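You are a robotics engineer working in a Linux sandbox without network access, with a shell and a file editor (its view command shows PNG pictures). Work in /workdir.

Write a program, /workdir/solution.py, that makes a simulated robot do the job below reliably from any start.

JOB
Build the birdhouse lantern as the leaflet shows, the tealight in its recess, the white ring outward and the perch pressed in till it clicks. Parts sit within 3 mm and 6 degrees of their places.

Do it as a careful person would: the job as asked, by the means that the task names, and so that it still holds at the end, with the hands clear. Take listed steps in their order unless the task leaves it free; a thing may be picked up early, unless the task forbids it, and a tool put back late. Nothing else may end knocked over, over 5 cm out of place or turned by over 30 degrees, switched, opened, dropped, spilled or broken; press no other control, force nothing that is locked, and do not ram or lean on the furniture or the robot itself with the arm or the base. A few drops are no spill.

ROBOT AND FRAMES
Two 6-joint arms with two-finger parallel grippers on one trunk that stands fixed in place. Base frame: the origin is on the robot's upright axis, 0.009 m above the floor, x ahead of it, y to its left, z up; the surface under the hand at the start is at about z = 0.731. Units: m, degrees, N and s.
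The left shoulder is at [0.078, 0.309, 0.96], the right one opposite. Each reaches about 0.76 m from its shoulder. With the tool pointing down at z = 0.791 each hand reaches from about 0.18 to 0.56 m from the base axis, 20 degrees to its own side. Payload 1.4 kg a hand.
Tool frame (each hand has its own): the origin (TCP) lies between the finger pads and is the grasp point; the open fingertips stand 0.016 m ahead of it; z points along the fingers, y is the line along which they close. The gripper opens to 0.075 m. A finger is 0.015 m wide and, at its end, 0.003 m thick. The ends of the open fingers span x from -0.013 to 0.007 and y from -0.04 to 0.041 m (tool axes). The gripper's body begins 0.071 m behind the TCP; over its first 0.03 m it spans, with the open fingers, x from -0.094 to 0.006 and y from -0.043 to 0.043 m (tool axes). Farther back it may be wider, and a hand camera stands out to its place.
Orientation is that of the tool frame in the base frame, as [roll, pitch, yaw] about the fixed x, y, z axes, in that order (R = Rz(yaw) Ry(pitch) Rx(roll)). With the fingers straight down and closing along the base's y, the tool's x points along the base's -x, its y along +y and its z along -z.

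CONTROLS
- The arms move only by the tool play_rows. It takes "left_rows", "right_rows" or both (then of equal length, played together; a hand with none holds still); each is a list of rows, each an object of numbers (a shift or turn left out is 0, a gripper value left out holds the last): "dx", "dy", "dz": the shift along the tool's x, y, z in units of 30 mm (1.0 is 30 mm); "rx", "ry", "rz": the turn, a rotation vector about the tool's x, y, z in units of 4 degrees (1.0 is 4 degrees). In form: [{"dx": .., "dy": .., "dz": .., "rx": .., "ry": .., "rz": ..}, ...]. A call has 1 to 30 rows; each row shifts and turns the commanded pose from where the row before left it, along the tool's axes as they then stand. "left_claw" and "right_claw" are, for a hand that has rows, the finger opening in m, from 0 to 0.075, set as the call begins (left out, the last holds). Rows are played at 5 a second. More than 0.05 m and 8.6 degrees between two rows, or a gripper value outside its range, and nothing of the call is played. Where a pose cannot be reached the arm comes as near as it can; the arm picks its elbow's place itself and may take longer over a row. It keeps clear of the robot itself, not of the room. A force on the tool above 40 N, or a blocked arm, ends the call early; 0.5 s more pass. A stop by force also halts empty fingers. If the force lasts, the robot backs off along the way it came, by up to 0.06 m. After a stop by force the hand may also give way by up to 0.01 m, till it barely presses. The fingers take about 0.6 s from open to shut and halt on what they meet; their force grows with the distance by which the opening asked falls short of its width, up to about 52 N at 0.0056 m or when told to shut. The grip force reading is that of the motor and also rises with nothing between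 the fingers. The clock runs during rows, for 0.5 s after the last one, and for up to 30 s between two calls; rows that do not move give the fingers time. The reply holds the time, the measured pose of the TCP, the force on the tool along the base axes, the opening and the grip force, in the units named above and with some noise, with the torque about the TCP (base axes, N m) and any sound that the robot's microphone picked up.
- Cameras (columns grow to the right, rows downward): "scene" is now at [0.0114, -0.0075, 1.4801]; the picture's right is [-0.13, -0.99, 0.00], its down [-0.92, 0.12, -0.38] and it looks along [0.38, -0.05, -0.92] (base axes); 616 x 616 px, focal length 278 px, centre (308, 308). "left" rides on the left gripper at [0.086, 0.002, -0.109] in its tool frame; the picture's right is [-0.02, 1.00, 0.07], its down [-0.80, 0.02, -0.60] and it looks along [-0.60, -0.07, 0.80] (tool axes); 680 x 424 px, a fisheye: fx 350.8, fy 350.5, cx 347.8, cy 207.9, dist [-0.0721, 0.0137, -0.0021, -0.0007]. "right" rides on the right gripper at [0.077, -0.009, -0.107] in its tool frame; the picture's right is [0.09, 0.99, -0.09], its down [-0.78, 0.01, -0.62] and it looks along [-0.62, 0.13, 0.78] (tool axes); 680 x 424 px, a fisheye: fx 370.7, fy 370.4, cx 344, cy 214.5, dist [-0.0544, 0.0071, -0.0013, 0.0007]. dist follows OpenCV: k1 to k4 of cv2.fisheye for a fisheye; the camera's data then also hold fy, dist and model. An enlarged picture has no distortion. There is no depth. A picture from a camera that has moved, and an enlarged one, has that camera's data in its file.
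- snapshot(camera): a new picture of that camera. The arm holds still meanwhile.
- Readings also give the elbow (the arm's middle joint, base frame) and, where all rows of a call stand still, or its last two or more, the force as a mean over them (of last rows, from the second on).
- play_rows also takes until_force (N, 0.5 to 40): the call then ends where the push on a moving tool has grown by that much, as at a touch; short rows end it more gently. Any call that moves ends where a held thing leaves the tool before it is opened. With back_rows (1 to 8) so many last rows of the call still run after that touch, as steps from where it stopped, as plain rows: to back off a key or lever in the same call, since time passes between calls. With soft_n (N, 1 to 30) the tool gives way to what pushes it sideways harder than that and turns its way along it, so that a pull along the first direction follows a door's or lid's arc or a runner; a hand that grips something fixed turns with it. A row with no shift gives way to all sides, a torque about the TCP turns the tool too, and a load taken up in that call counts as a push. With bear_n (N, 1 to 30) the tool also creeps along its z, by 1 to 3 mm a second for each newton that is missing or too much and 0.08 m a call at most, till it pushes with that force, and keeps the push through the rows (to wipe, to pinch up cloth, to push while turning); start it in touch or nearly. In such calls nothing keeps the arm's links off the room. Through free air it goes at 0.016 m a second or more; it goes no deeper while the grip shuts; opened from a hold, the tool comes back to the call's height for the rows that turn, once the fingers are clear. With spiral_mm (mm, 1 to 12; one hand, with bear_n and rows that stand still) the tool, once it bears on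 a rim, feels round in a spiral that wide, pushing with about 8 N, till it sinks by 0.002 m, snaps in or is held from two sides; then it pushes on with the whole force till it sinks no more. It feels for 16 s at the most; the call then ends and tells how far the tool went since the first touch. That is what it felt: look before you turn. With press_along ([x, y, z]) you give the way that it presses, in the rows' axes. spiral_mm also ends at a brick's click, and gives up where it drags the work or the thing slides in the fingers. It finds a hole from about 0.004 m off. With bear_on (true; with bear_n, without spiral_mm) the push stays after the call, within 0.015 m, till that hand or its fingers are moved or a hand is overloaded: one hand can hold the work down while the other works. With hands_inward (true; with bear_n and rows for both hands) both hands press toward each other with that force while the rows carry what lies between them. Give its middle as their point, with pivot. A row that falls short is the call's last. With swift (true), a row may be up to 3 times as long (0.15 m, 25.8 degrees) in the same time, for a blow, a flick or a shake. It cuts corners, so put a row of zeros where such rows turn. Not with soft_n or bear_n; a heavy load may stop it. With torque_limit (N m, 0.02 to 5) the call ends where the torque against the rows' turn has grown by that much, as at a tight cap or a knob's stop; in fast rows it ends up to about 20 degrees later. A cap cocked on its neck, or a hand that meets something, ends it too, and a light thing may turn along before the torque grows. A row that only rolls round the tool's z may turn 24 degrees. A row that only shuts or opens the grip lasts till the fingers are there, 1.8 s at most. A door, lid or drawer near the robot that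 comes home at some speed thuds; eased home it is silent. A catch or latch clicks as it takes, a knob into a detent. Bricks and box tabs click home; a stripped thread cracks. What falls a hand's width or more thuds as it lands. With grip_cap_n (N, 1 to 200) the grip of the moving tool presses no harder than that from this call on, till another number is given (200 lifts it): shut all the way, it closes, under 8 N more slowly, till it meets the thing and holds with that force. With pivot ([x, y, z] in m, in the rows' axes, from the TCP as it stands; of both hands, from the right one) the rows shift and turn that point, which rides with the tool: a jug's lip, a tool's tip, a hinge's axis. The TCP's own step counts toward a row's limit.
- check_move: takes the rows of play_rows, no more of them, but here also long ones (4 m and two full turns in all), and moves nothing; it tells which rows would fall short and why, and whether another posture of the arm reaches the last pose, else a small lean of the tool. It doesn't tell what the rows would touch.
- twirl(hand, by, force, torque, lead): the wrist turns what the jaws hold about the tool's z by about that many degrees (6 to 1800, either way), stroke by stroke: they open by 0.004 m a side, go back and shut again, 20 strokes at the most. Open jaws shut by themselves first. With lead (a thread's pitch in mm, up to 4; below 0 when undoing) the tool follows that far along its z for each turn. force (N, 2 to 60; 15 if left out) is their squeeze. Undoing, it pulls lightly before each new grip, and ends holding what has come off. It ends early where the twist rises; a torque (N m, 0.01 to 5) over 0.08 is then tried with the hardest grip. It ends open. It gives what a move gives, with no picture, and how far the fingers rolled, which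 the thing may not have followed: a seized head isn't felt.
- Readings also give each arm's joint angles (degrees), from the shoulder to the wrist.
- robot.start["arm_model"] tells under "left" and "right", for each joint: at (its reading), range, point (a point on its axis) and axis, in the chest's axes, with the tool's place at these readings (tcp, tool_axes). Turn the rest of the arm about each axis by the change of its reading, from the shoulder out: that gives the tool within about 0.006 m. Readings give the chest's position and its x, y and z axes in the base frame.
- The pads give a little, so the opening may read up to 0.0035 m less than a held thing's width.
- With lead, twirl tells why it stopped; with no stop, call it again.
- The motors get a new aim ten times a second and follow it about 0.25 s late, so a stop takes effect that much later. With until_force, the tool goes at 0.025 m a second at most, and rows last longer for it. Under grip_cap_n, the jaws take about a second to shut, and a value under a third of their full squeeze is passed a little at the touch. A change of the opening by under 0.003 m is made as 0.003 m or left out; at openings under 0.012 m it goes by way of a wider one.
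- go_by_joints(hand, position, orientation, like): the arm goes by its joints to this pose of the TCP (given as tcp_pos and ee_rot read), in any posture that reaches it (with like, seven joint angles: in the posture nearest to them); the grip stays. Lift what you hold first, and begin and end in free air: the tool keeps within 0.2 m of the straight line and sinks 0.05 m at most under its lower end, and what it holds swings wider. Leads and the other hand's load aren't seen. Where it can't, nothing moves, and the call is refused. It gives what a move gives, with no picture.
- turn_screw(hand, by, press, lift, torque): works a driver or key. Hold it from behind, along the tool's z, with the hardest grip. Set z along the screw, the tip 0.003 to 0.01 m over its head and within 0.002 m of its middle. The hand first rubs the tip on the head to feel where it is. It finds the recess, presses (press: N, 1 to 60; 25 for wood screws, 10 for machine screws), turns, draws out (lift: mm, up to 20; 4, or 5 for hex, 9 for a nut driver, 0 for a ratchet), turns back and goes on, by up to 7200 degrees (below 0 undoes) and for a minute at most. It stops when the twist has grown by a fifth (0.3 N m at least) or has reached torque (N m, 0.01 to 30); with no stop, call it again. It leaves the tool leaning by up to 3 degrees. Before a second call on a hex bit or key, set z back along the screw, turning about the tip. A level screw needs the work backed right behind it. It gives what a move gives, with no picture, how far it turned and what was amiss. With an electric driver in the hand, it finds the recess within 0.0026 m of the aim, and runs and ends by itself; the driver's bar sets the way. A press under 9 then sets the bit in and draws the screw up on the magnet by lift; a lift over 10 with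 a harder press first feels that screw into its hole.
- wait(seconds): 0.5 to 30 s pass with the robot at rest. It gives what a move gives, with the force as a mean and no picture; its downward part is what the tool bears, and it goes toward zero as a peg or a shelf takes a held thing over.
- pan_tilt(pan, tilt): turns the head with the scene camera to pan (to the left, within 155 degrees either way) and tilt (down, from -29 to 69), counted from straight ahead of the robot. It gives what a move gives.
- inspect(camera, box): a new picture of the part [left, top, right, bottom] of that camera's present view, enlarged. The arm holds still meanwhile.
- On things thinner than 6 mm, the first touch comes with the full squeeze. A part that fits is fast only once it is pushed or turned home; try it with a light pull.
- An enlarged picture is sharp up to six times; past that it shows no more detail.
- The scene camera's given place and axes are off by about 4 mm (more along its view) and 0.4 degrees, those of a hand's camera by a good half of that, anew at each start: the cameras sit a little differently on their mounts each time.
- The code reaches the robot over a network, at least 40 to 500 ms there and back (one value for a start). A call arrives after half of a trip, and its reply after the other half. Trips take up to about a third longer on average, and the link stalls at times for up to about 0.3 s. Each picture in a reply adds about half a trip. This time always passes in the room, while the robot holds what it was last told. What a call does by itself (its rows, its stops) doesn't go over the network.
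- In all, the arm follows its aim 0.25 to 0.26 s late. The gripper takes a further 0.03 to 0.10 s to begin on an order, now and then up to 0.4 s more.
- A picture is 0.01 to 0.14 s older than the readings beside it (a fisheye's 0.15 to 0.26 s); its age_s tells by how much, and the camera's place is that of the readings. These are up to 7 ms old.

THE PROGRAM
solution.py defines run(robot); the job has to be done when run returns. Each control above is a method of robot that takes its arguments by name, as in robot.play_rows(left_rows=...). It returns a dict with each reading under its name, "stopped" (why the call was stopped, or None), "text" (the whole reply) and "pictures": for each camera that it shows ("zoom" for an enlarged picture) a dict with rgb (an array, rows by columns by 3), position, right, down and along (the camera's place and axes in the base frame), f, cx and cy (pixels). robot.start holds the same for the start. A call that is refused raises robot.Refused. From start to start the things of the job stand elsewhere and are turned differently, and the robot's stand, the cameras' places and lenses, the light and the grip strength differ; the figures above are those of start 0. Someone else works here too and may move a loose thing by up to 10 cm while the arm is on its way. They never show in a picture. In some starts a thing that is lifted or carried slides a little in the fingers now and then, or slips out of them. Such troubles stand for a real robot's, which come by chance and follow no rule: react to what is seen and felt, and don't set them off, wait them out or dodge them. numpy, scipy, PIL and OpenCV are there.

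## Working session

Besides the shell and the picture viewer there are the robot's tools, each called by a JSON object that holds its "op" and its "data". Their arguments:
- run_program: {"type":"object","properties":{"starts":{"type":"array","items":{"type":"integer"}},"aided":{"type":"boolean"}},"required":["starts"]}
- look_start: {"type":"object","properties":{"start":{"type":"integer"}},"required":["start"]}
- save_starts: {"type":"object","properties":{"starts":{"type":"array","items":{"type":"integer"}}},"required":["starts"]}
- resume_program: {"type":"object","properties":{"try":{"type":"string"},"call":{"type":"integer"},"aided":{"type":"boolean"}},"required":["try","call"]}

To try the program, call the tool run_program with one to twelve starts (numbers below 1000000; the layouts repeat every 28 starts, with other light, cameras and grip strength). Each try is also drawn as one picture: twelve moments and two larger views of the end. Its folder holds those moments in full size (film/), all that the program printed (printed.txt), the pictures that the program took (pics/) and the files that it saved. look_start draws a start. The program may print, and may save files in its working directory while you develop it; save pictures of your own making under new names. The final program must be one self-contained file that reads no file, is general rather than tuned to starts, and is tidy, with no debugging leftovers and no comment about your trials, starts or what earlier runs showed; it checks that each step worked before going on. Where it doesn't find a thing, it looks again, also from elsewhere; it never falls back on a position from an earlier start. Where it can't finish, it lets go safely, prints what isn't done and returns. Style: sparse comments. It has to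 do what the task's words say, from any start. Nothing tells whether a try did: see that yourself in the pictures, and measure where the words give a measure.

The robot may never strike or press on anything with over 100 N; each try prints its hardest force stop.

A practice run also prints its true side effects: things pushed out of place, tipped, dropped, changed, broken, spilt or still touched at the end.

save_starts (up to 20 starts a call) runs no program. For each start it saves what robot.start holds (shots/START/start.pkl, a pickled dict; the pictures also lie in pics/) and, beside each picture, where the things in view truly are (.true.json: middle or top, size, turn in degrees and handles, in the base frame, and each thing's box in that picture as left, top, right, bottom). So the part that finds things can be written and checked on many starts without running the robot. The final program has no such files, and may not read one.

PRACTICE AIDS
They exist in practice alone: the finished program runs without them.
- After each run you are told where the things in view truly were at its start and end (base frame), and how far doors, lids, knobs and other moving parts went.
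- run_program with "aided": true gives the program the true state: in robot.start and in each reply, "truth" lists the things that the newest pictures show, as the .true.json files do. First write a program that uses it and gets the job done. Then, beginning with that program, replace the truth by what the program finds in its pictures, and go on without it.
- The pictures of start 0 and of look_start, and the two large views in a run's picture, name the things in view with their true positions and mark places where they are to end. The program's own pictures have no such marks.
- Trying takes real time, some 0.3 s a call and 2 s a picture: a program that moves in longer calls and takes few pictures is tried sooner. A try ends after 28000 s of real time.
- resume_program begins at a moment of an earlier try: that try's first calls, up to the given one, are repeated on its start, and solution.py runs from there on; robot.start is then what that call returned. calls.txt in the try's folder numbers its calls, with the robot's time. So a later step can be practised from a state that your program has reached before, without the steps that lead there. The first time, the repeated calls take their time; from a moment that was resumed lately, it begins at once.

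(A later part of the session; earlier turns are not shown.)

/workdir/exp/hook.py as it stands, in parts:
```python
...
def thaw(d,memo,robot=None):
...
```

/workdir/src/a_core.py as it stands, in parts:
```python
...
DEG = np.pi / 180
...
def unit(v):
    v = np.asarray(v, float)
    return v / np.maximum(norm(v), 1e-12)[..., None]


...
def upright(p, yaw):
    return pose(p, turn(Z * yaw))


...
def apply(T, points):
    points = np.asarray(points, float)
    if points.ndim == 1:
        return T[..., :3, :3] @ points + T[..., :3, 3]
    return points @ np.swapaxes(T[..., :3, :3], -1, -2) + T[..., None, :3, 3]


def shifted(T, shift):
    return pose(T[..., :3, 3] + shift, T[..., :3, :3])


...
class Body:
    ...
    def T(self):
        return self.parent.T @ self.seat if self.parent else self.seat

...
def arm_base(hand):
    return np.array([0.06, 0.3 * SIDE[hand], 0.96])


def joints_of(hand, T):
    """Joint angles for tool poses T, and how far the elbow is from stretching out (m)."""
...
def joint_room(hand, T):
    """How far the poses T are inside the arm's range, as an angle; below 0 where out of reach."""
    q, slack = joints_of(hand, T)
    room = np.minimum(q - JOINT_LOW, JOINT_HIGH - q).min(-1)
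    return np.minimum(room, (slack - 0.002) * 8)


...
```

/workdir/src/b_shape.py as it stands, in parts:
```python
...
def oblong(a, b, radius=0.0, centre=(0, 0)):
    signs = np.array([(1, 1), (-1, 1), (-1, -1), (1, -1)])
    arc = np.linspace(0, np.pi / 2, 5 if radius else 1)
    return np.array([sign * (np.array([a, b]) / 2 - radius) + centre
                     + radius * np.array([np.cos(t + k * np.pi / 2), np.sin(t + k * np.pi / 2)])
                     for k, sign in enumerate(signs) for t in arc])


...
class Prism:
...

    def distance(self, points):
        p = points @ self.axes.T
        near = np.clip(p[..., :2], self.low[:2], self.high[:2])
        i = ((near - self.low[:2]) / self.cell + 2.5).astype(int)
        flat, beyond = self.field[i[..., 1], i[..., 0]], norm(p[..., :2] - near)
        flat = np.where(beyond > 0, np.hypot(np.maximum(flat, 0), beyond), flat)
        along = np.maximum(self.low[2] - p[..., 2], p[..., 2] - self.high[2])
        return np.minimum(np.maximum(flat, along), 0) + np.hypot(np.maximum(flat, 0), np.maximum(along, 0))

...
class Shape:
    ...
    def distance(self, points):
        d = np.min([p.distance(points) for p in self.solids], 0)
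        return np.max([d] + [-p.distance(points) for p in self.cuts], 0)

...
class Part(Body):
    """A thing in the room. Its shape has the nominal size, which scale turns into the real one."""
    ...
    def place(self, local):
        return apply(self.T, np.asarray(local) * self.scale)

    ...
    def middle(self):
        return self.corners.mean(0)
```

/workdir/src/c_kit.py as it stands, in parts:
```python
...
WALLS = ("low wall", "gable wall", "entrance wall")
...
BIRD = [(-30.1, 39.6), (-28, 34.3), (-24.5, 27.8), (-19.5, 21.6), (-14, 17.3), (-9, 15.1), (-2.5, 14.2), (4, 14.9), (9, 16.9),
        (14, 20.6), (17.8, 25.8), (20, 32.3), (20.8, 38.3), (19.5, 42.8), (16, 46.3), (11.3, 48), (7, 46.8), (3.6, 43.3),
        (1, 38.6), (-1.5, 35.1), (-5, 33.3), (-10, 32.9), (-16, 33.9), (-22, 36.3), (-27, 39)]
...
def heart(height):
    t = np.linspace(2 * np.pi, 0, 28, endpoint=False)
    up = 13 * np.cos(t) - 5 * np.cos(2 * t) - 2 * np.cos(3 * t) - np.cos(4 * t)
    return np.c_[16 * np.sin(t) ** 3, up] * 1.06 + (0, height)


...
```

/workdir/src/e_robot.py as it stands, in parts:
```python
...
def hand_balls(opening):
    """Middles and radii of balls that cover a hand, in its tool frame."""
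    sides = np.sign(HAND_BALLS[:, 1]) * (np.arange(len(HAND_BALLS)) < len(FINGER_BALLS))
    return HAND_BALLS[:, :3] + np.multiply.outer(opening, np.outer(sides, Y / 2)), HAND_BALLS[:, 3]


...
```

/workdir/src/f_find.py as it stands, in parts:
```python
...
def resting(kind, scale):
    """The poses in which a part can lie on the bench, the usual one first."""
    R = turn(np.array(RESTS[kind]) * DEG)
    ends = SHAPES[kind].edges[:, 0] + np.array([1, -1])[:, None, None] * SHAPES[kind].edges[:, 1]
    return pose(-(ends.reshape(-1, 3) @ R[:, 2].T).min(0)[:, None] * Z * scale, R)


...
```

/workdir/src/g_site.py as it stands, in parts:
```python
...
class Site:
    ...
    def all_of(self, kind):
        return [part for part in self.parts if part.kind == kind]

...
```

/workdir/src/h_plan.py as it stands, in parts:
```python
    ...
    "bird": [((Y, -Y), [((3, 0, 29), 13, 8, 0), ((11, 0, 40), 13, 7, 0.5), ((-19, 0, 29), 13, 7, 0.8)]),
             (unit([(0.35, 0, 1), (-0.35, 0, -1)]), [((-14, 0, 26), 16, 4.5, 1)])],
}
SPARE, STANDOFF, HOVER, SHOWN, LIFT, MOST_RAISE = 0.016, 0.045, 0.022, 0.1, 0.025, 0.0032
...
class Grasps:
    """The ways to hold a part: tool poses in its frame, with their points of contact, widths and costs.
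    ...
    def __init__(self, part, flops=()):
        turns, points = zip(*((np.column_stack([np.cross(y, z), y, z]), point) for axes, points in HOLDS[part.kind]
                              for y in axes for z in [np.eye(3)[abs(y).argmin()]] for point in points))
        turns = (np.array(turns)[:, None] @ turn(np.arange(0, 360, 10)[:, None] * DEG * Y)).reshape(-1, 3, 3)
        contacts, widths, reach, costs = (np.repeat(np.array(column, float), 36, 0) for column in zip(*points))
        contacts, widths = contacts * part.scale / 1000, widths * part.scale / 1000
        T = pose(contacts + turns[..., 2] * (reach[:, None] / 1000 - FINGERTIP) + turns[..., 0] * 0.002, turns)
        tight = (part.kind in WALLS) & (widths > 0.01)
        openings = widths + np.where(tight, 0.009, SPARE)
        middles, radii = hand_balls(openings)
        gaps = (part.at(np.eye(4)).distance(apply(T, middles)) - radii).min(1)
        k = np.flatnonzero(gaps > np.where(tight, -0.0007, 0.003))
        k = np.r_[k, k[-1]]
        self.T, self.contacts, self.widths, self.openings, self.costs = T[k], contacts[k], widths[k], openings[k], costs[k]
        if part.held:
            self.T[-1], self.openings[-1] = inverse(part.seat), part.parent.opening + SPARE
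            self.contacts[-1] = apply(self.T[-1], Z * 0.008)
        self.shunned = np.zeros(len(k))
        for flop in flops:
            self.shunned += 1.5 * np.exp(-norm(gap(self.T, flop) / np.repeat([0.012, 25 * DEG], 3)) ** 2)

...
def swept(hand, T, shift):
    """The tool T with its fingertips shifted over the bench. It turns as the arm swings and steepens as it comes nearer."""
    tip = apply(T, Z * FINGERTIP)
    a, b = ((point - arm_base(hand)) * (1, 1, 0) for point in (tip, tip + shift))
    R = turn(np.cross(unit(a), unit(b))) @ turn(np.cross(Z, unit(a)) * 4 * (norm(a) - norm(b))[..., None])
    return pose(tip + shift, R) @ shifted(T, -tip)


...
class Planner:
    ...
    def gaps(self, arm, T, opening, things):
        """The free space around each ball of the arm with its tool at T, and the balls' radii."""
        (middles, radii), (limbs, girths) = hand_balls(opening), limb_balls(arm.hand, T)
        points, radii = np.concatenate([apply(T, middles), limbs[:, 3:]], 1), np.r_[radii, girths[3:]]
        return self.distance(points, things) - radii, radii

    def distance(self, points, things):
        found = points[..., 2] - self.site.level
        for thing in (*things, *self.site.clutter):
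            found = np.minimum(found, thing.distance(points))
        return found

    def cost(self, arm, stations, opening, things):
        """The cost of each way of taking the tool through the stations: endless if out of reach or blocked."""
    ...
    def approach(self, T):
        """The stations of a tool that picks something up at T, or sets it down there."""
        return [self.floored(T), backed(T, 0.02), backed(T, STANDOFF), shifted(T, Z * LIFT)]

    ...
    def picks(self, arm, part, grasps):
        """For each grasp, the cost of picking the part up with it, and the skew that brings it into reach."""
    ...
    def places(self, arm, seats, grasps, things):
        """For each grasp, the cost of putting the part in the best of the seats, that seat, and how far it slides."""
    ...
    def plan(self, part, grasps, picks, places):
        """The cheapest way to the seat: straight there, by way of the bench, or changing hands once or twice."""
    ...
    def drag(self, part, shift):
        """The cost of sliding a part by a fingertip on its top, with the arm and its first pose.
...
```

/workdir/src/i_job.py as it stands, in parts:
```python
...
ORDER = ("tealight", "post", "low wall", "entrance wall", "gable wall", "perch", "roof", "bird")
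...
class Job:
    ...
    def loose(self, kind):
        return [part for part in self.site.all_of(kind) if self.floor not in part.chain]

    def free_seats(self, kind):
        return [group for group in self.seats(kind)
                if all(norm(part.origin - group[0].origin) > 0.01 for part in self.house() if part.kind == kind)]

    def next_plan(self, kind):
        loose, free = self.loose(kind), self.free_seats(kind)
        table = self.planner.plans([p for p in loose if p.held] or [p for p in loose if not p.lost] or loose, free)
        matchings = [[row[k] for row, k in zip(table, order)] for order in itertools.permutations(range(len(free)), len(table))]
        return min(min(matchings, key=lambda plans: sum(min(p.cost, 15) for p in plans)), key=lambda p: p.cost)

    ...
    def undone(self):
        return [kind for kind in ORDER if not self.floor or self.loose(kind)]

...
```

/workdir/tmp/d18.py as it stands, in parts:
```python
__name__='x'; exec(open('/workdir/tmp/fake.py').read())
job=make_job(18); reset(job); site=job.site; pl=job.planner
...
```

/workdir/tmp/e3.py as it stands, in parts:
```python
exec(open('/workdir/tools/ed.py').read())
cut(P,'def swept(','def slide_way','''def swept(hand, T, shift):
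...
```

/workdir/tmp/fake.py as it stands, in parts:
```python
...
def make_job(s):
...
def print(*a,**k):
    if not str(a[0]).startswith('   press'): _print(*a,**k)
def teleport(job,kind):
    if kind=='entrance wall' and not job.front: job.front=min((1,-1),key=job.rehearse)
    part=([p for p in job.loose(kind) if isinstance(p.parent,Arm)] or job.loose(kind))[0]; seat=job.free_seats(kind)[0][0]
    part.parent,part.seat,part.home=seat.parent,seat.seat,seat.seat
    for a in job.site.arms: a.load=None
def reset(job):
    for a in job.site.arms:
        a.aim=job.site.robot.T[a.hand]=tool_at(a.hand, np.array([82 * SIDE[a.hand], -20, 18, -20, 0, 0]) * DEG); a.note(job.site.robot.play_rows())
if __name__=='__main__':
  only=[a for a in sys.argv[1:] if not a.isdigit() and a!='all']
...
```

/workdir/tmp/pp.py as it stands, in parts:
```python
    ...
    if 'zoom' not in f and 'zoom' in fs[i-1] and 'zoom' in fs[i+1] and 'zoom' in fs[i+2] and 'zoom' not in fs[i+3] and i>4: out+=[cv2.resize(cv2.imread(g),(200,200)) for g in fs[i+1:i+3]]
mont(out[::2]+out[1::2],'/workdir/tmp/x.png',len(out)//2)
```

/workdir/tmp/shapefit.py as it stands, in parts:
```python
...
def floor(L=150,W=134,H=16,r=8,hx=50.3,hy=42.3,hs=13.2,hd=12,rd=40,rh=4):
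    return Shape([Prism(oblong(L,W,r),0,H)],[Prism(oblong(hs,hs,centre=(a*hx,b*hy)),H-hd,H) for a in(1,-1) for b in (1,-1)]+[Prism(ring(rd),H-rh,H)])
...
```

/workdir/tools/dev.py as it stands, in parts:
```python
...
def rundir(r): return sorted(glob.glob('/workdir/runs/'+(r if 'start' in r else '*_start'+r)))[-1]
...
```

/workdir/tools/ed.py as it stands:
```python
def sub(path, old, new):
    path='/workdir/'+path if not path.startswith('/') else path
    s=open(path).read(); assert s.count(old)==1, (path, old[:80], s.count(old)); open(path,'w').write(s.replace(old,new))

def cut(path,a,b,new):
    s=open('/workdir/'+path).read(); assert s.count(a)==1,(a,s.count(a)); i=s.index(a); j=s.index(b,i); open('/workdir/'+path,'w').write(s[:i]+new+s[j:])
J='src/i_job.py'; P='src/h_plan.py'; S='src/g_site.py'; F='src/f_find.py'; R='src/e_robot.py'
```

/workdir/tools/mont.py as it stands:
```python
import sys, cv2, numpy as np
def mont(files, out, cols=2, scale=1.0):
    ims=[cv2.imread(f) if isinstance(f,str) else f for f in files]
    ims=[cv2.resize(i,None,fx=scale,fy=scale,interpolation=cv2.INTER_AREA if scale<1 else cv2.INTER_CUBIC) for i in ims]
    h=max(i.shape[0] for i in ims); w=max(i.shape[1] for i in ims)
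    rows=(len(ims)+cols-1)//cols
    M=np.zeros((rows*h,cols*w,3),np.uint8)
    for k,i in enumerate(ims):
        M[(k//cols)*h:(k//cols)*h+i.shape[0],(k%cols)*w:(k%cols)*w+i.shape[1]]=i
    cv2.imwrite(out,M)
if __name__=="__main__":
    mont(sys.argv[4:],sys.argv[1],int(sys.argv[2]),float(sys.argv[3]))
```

```bash
cd /workdir && cat > tmp/t26.py <<'E'
exec(open('/workdir/tools/dev.py').read())
job=thaw(pickle.load(open(rundir('042_start'+sys.argv[1])+'/job017.pkl','rb')),{})[0]; s=job.site; pl=job.planner
(t,)=s.all_of('tealight'); g=Grasps(t); home=t.seat; a=s.arms[0]; out=unit((t.origin-arm_base('left'))*(1,1,0))
for sg in (1,-1):
  for ang in (15,30,42,55):
    for L in (0.04,0.1):
        v=L*(sg*np.cross(Z,out)*np.cos(ang*DEG)-out*np.sin(ang*DEG)); c,arm,T=pl.drag(t,v)
        if c<np.inf:
            gp,r=pl.gaps(arm,shifted(swept(arm.hand,T,np.linspace(0,1,4)[:,None]*v),Z*0.004),0,[o for o in s.things if o is not t])
            print(sg,ang,L,'%.1f'%c,arm.hand,(joints_of(arm.hand,T)[0]/DEG).round(),'room %.1f dip %.0f slant %.2f'%(joint_room(arm.hand,T)/DEG,np.degrees(np.arcsin(-T[2,2])),unit(T[:3,2]*(1,1,0))@unit(v)),(gp[:,r>0.005].min(1)*1000).round())
E
python3 tmp/t26.py 26; python3 tmp/t26.py 11; cat > tmp/why.py <<'E'
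"why.py run job: why a loose part can't be planned"
exec(open('/workdir/tools/dev.py').read())
job=thaw(pickle.load(open(rundir(sys.argv[1])+'/end.pkl','rb')),{}); s=job.site; pl=job.planner
kind=job.undone()[0]
for p in job.loose(kind):
    g=Grasps(p); print(kind,p.middle,s.level,'grasps',len(g.T))
    for a in s.arms:
        c=pl.picks(a,p,g)[0]; free=pl.cost(a,pl.approach(p.T@g.T),g.openings,[]); own=pl.cost(a,pl.approach(p.T@g.T),g.openings,[p])
        d=pl.places(a,job.free_seats(kind)[0],g,[t for t in s.things if t is not p])[0]
        print(a.hand,'pick %.1f n%d (no things %d, only itself %d)'%(c.min(),np.isfinite(c).sum(),np.isfinite(free).sum(),np.isfinite(own).sum()),'place %.1f n%d'%(d.min(),np.isfinite(d).sum()))
E
python3 tmp/why.py 042_start11; python3 tmp/why.py 042_start25
```

```text
1 15 0.04 8.5 left [  -9.   84.  -45. -104.    8.   84.] room 7.7 dip 25 slant -0.09 [ 8. 10.  8.  9.]
1 15 0.1 8.3 left [  -9.   84.  -45. -104.    8.   84.] room 7.7 dip 25 slant -0.09 [ 8.  8. 15.  7.]
1 30 0.04 8.5 left [  -9.   84.  -45. -104.    8.   84.] room 7.7 dip 25 slant -0.35 [8. 9. 7. 8.]
1 30 0.1 8.0 left [  -9.   84.  -45. -104.    8.   84.] room 7.7 dip 25 slant -0.35 [ 8.  8. 13. 12.]
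1 42 0.04 9.3 left [  -9.   84.  -45. -104.    8.   84.] room 7.7 dip 25 slant -0.54 [8. 9. 8. 9.]
1 42 0.1 8.6 left [  -9.   84.  -45. -104.    8.   84.] room 7.7 dip 25 slant -0.54 [ 8.  8. 16. 19.]
1 55 0.04 10.9 left [  -9.   84.  -44. -110.    9.   63.] room 8.7 dip 20 slant -0.71 [ 5. 12.  9. 10.]
1 55 0.1 10.6 left [  -9.   84.  -45. -104.    8.   84.] room 7.7 dip 25 slant -0.71 [ 8.  9. 16. 16.]
-1 15 0.04 7.3 left [  -4.   88.  -52. -100.   -6.   77.] room 4.4 dip 25 slant -0.25 [ 9. 10. 13. 14.]
-1 30 0.04 7.3 left [  -4.   88.  -52. -100.   -6.   77.] room 4.4 dip 25 slant -0.49 [ 9. 13. 15. 13.]
-1 42 0.04 8.6 left [  -4.   88.  -52. -100.   -6.   77.] room 4.4 dip 25 slant -0.66 [ 9. 15. 16. 14.]
-1 55 0.04 9.1 left [ -5.  88. -55. -94. -31. -96.] room 3.2 dip 25 slant -0.42 [ 6.  9. 11. 14.]
1 15 0.04 2.3 left [-20.  74. -39. -83.  15.  73.] room 11.5 dip 40 slant 0.06 [18. 14. 12. 10.]
1 15 0.1 4.0 left [-22.  76. -44. -77.  24.  82.] room 8.6 dip 40 slant 0.24 [12.  8.  7.  9.]
1 30 0.04 4.4 left [-23.  76. -43. -83.  26.  60.] room 9.2 dip 35 slant -0.02 [10. 11. 12.  7.]
-1 15 0.04 2.5 left [-17.  74. -40. -82. -17. -75.] room 11.0 dip 40 slant 0.11 [16. 14. 14. 12.]
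-1 15 0.1 3.8 left [-20.  74. -41. -78.  -7. -87.] room 10.1 dip 45 slant -0.06 [11. 12. 10.  8.]
-1 30 0.04 2.9 left [-17.  74. -40. -82. -17. -75.] room 11.0 dip 40 slant -0.15 [16. 14.  9.  4.]
low wall [ 0.3904 -0.2994  0.7228] 0.7209125131180305 grasps 653
left pick inf n0 (no things 0, only itself 0) place 2.0 n24
right pick inf n0 (no things 28, only itself 0) place 0.0 n96
bird [0.4271 0.0855 0.7394] 0.732275521432007 grasps 231
left pick inf n0 (no things 0, only itself 0) place inf n0
right pick inf n0 (no things 0, only itself 0) place 0.1 n35
```

```bash
cd /workdir && cat > tmp/g1.py <<'E'
exec(open('/workdir/tools/dev.py').read())
for kind in ('low wall','gable wall','entrance wall','bird'):
  for sc in (0.93,1,1.08):
    p=Part(kind,np.eye(4),sc); g=Grasps(p); k=np.flatnonzero(abs(g.T[:,1,2])>0.8)
    m,r=hand_balls(g.openings[k]); gaps=(p.distance(apply(g.T[k],m))-r).min(1) if len(k) else np.zeros(1)
    print(kind,sc,len(k),(np.percentile(gaps,[0,50,100])*1000).round(1))
E
python3 tmp/g1.py; python3 - <<'E'
exec(open('/workdir/tools/dev.py').read())
im=np.full((420,900,3),255,np.uint8)
f=lambda P,o:np.int32(np.array(P)*(6,-6)+o)
cv2.polylines(im,[f(BIRD,(220,380)),f(oblong(6,11,centre=(0,5.5)),(220,380)),f(oblong(13,5,centre=(0,13.5)),(220,380))],True,(200,0,0),1)
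cv2.polylines(im,[f(heart(48),(620,500)),f(oblong(72.4,80,centre=(0,40)),(620,500))],True,(0,120,0),1)
for o,xs,ys in (((220,380),range(-30,31,10),range(0,51,10)),((620,500),range(-30,41,10),range(20,81,10))):
    for x in xs:
        for y in ys: cv2.circle(im,tuple(int(v) for v in f((x,y),o)),1,(0,0,0),-1)
    for x in xs: cv2.putText(im,str(x),(o[0]+6*x-8,412),0,.4,(0,0,0))
    for y in ys: cv2.putText(im,str(y),(o[0]-212,o[1]-6*y),0,.4,(0,0,0))
cv2.imwrite('/workdir/tmp/x.png',im)
E
```

```text
low wall 0.93 67 [-0.7 -0.3  0. ]
low wall 1 65 [-0.5 -0.1  0.2]
low wall 1.08 65 [-0.6 -0.   0.3]
gable wall 0.93 67 [-0.7 -0.3  0. ]
gable wall 1 65 [-0.5 -0.1  0.2]
gable wall 1.08 65 [-0.6 -0.   0.3]
entrance wall 0.93 97 [-0.7 -0.1  0. ]
entrance wall 1 97 [-0.5 -0.1  0.2]
entrance wall 1.08 97 [-0.4 -0.3  0.3]
bird 0.93 0 [0. 0. 0.]
bird 1 0 [0. 0. 0.]
bird 1.08 0 [0. 0. 0.]
```

View /workdir/tmp/x.png

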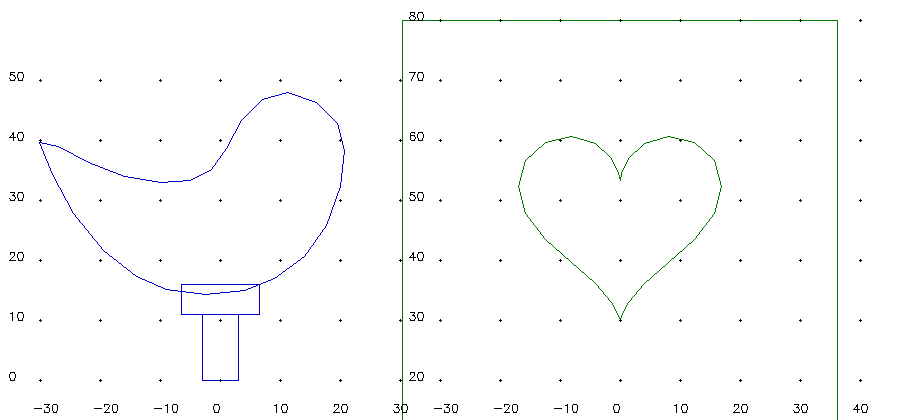

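```bash
cd /workdir && cat > tmp/e4.py <<'E'
exec(open('/workdir/tools/ed.py').read())
B='src/b_shape.py'
sub(B,'''    def distance(self, points):
        p = points @ self.axes.T''','''    def distance(self, points, endless=False):
        p = points @ self.axes.T''')
sub(B,'''        along = np.maximum(self.low[2] - p[..., 2], p[..., 2] - self.high[2])
''','''        along = np.maximum(self.low[2] - p[..., 2], p[..., 2] - self.high[2]) - endless
''')
sub(B,'''[-p.distance(points) for p in self.cuts]''','''[-p.distance(points, p.low[2] == self.solids[0].low[2]) for p in self.cuts]''')
sub(P,'''             (unit([(0.35, 0, 1), (-0.35, 0, -1)]), [((-14, 0, 26), 16, 4.5, 1)])],''',
'''             (unit([(0.4, 0, 1), (-0.4, 0, -1)]), [((-16, 0, 27), 15, 4.5, 3)]),
             (unit([(1, 0, -1.2), (-1, 0, 1.2)]), [((5.4, 0, 27.6), 22, 4.5, 2)]), ((X, -X), [((0, 0, 4), 6, 4.5, 3)])],''')
sub(P,'''        k = np.flatnonzero(gaps > np.where(tight, -0.0007, 0.003))''','''        k = np.flatnonzero(gaps > np.where(costs >= 2, 0.001, 0.003))''')
sub(P,'''        tight = (part.kind in WALLS) & (widths > 0.01)
        openings = widths + np.where(tight, 0.009, SPARE)''','''        openings = widths + np.where((part.kind in WALLS) & (widths > 0.01), 0.009, SPARE)''')
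E
python3 tmp/e4.py; python3 tmp/g1.py; cat > tmp/mc.py <<'E'
"mc.py kind count: plans for parts dropped at random"
src=open('/workdir/tmp/fake.py').read().split("if __name__")[0]; exec(src)
rng=np.random.default_rng(int(sys.argv[3]) if len(sys.argv)>3 else 1)
def dropped(kind):
    s=int(rng.integers(28)); job=make_job(s); reset(job); job.front=1 if job.floor.T[0,1]>0 else -1
    for k in ORDER[:ORDER.index(kind)]:
        while job.loose(k): teleport(job,k)
    while len(job.loose(kind))>1: teleport(job,kind)
    (p,)=job.loose(kind); src=p.middle; R=resting(kind,p.scale)
    R={'post':R[:2],'bird':R[1:],'tealight':R[1:2]}.get(kind,R); p.parent=None
    while True:
        p.seat=upright(Z*job.site.level,rng.uniform(0,6.3))@R[rng.integers(len(R))]
        p.seat=shifted(p.seat,(src+(job.floor.origin-src)*rng.uniform()+rng.normal(0,.05,3)-p.middle)*(1,1,0))
        if min(t.distance(p.place(p.shape.points)).min() for t in job.site.things+job.site.clutter if t is not p)>0.001: return s,job,p
if __name__=='__main__':
  for kind in sys.argv[1].split(','):
    res=[]
    for i in range(int(sys.argv[2])):
        s,job,p=dropped(kind); g=Grasps(p); pick=min(job.planner.picks(a,p,g)[0].min() for a in job.site.arms); plan=job.next_plan(kind)
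        res.append('%.0f%s'%(plan.cost,'>'*len(plan.meetings)) if plan.cost<np.inf else 'NOPICK(%d %.0f %.0f)'%(s,*p.middle[:2]*100) if pick==np.inf else 'NOPLACE(%d)'%s if plan.placing==np.inf else 'NOCHAIN(%d)'%s)
    print(kind,*res,flush=True)
E
(python3 tmp/mc.py "post,bird,perch" 20 > tmp/o1 2>&1 & python3 tmp/mc.py "low wall,gable wall" 20 > tmp/o2 2>&1; wait; cat tmp/o1 tmp/o2)
```

```text
low wall 0.93 13 [1.1 1.3 1.3]
low wall 1 17 [1.1 1.2 1.6]
low wall 1.08 25 [1.1 1.2 1.9]
gable wall 0.93 13 [1.1 1.3 1.3]
gable wall 1 17 [1.1 1.2 1.6]
gable wall 1.08 25 [1.1 1.2 1.9]
entrance wall 0.93 57 [1.  2.  2.9]
entrance wall 1 65 [1.3 1.8 3.3]
entrance wall 1.08 65 [1.2 2.  3.7]
bird 0.93 43 [1.1 1.9 3.6]
bird 1 45 [1.1 2.  3.8]
bird 1.08 49 [1.  2.4 3.8]
post 5> 4> NOPICK(24 70 -4) 18>> 4> 5> 3 NOPICK(27 35 5) NOPICK(20 75 1) NOPICK(6 61 11) 5> 11>> 5> 8> 5> NOPICK(11 54 -6) 6> 7> NOPICK(11 65 7) 6>
bird 8> NOPICK(17 17 -38) 12> 8> 9> 7> 4 5 9> NOPICK(10 57 -7) 11> 8> 5 7> NOPICK(11 61 -8) 4 8> NOPICK(20 65 9) 9 11>
perch 3 NOPLACE(0) NOCHAIN(1) 9 3 5 6 4 NOPICK(13 51 -2) 2 15 6 4 10 12 9 6 7 NOPICK(0 23 -2) 5
low wall 17> 17> 16> 17> 16> 17> 16> 25>> 16> 16> 17> 17> NOPICK(15 65 -12) NOPICK(5 45 -26) NOPICK(18 63 -15) 17> 16> 17> 16> 16>
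gable wall NOPICK(10 61 5) 15 16> 17> 17> NOPICK(7 63 -2) NOPICK(26 62 -36) 16> NOPICK(12 61 -0) NOPICK(2 58 -8) 16> 17> NOPICK(10 62 7) 20>> NOPICK(23 61 -15) 16> 16> NOPICK(18 59 14) 16> NOPICK(18 58 16)
```

```bash
cd /workdir && ls && wc -l src/*.py && cat tools/build.sh tools/fake.sh
```

```text
__pycache__
exp
old
pics
runs
shots
solution.py
src
start0
tmp
tools
   272 src/a_core.py
   156 src/b_shape.py
    74 src/c_kit.py
   204 src/d_fit.py
   208 src/e_robot.py
   322 src/f_find.py
   221 src/g_site.py
   566 src/h_plan.py
   565 src/i_job.py
  2588 total
#!/bin/bash
# usage: build.sh files...  -> solution.py
cd /workdir; cat "$@" > solution.py; python3 -m py_compile solution.py && wc -l solution.py
#!/bin/bash
cd /workdir; python3 tmp/fake.py $(seq 0 13) "$@" > tmp/o1 2>&1 & python3 tmp/fake.py $(seq 14 27) "$@" > tmp/o2 2>&1; wait; cat tmp/o1 tmp/o2
```

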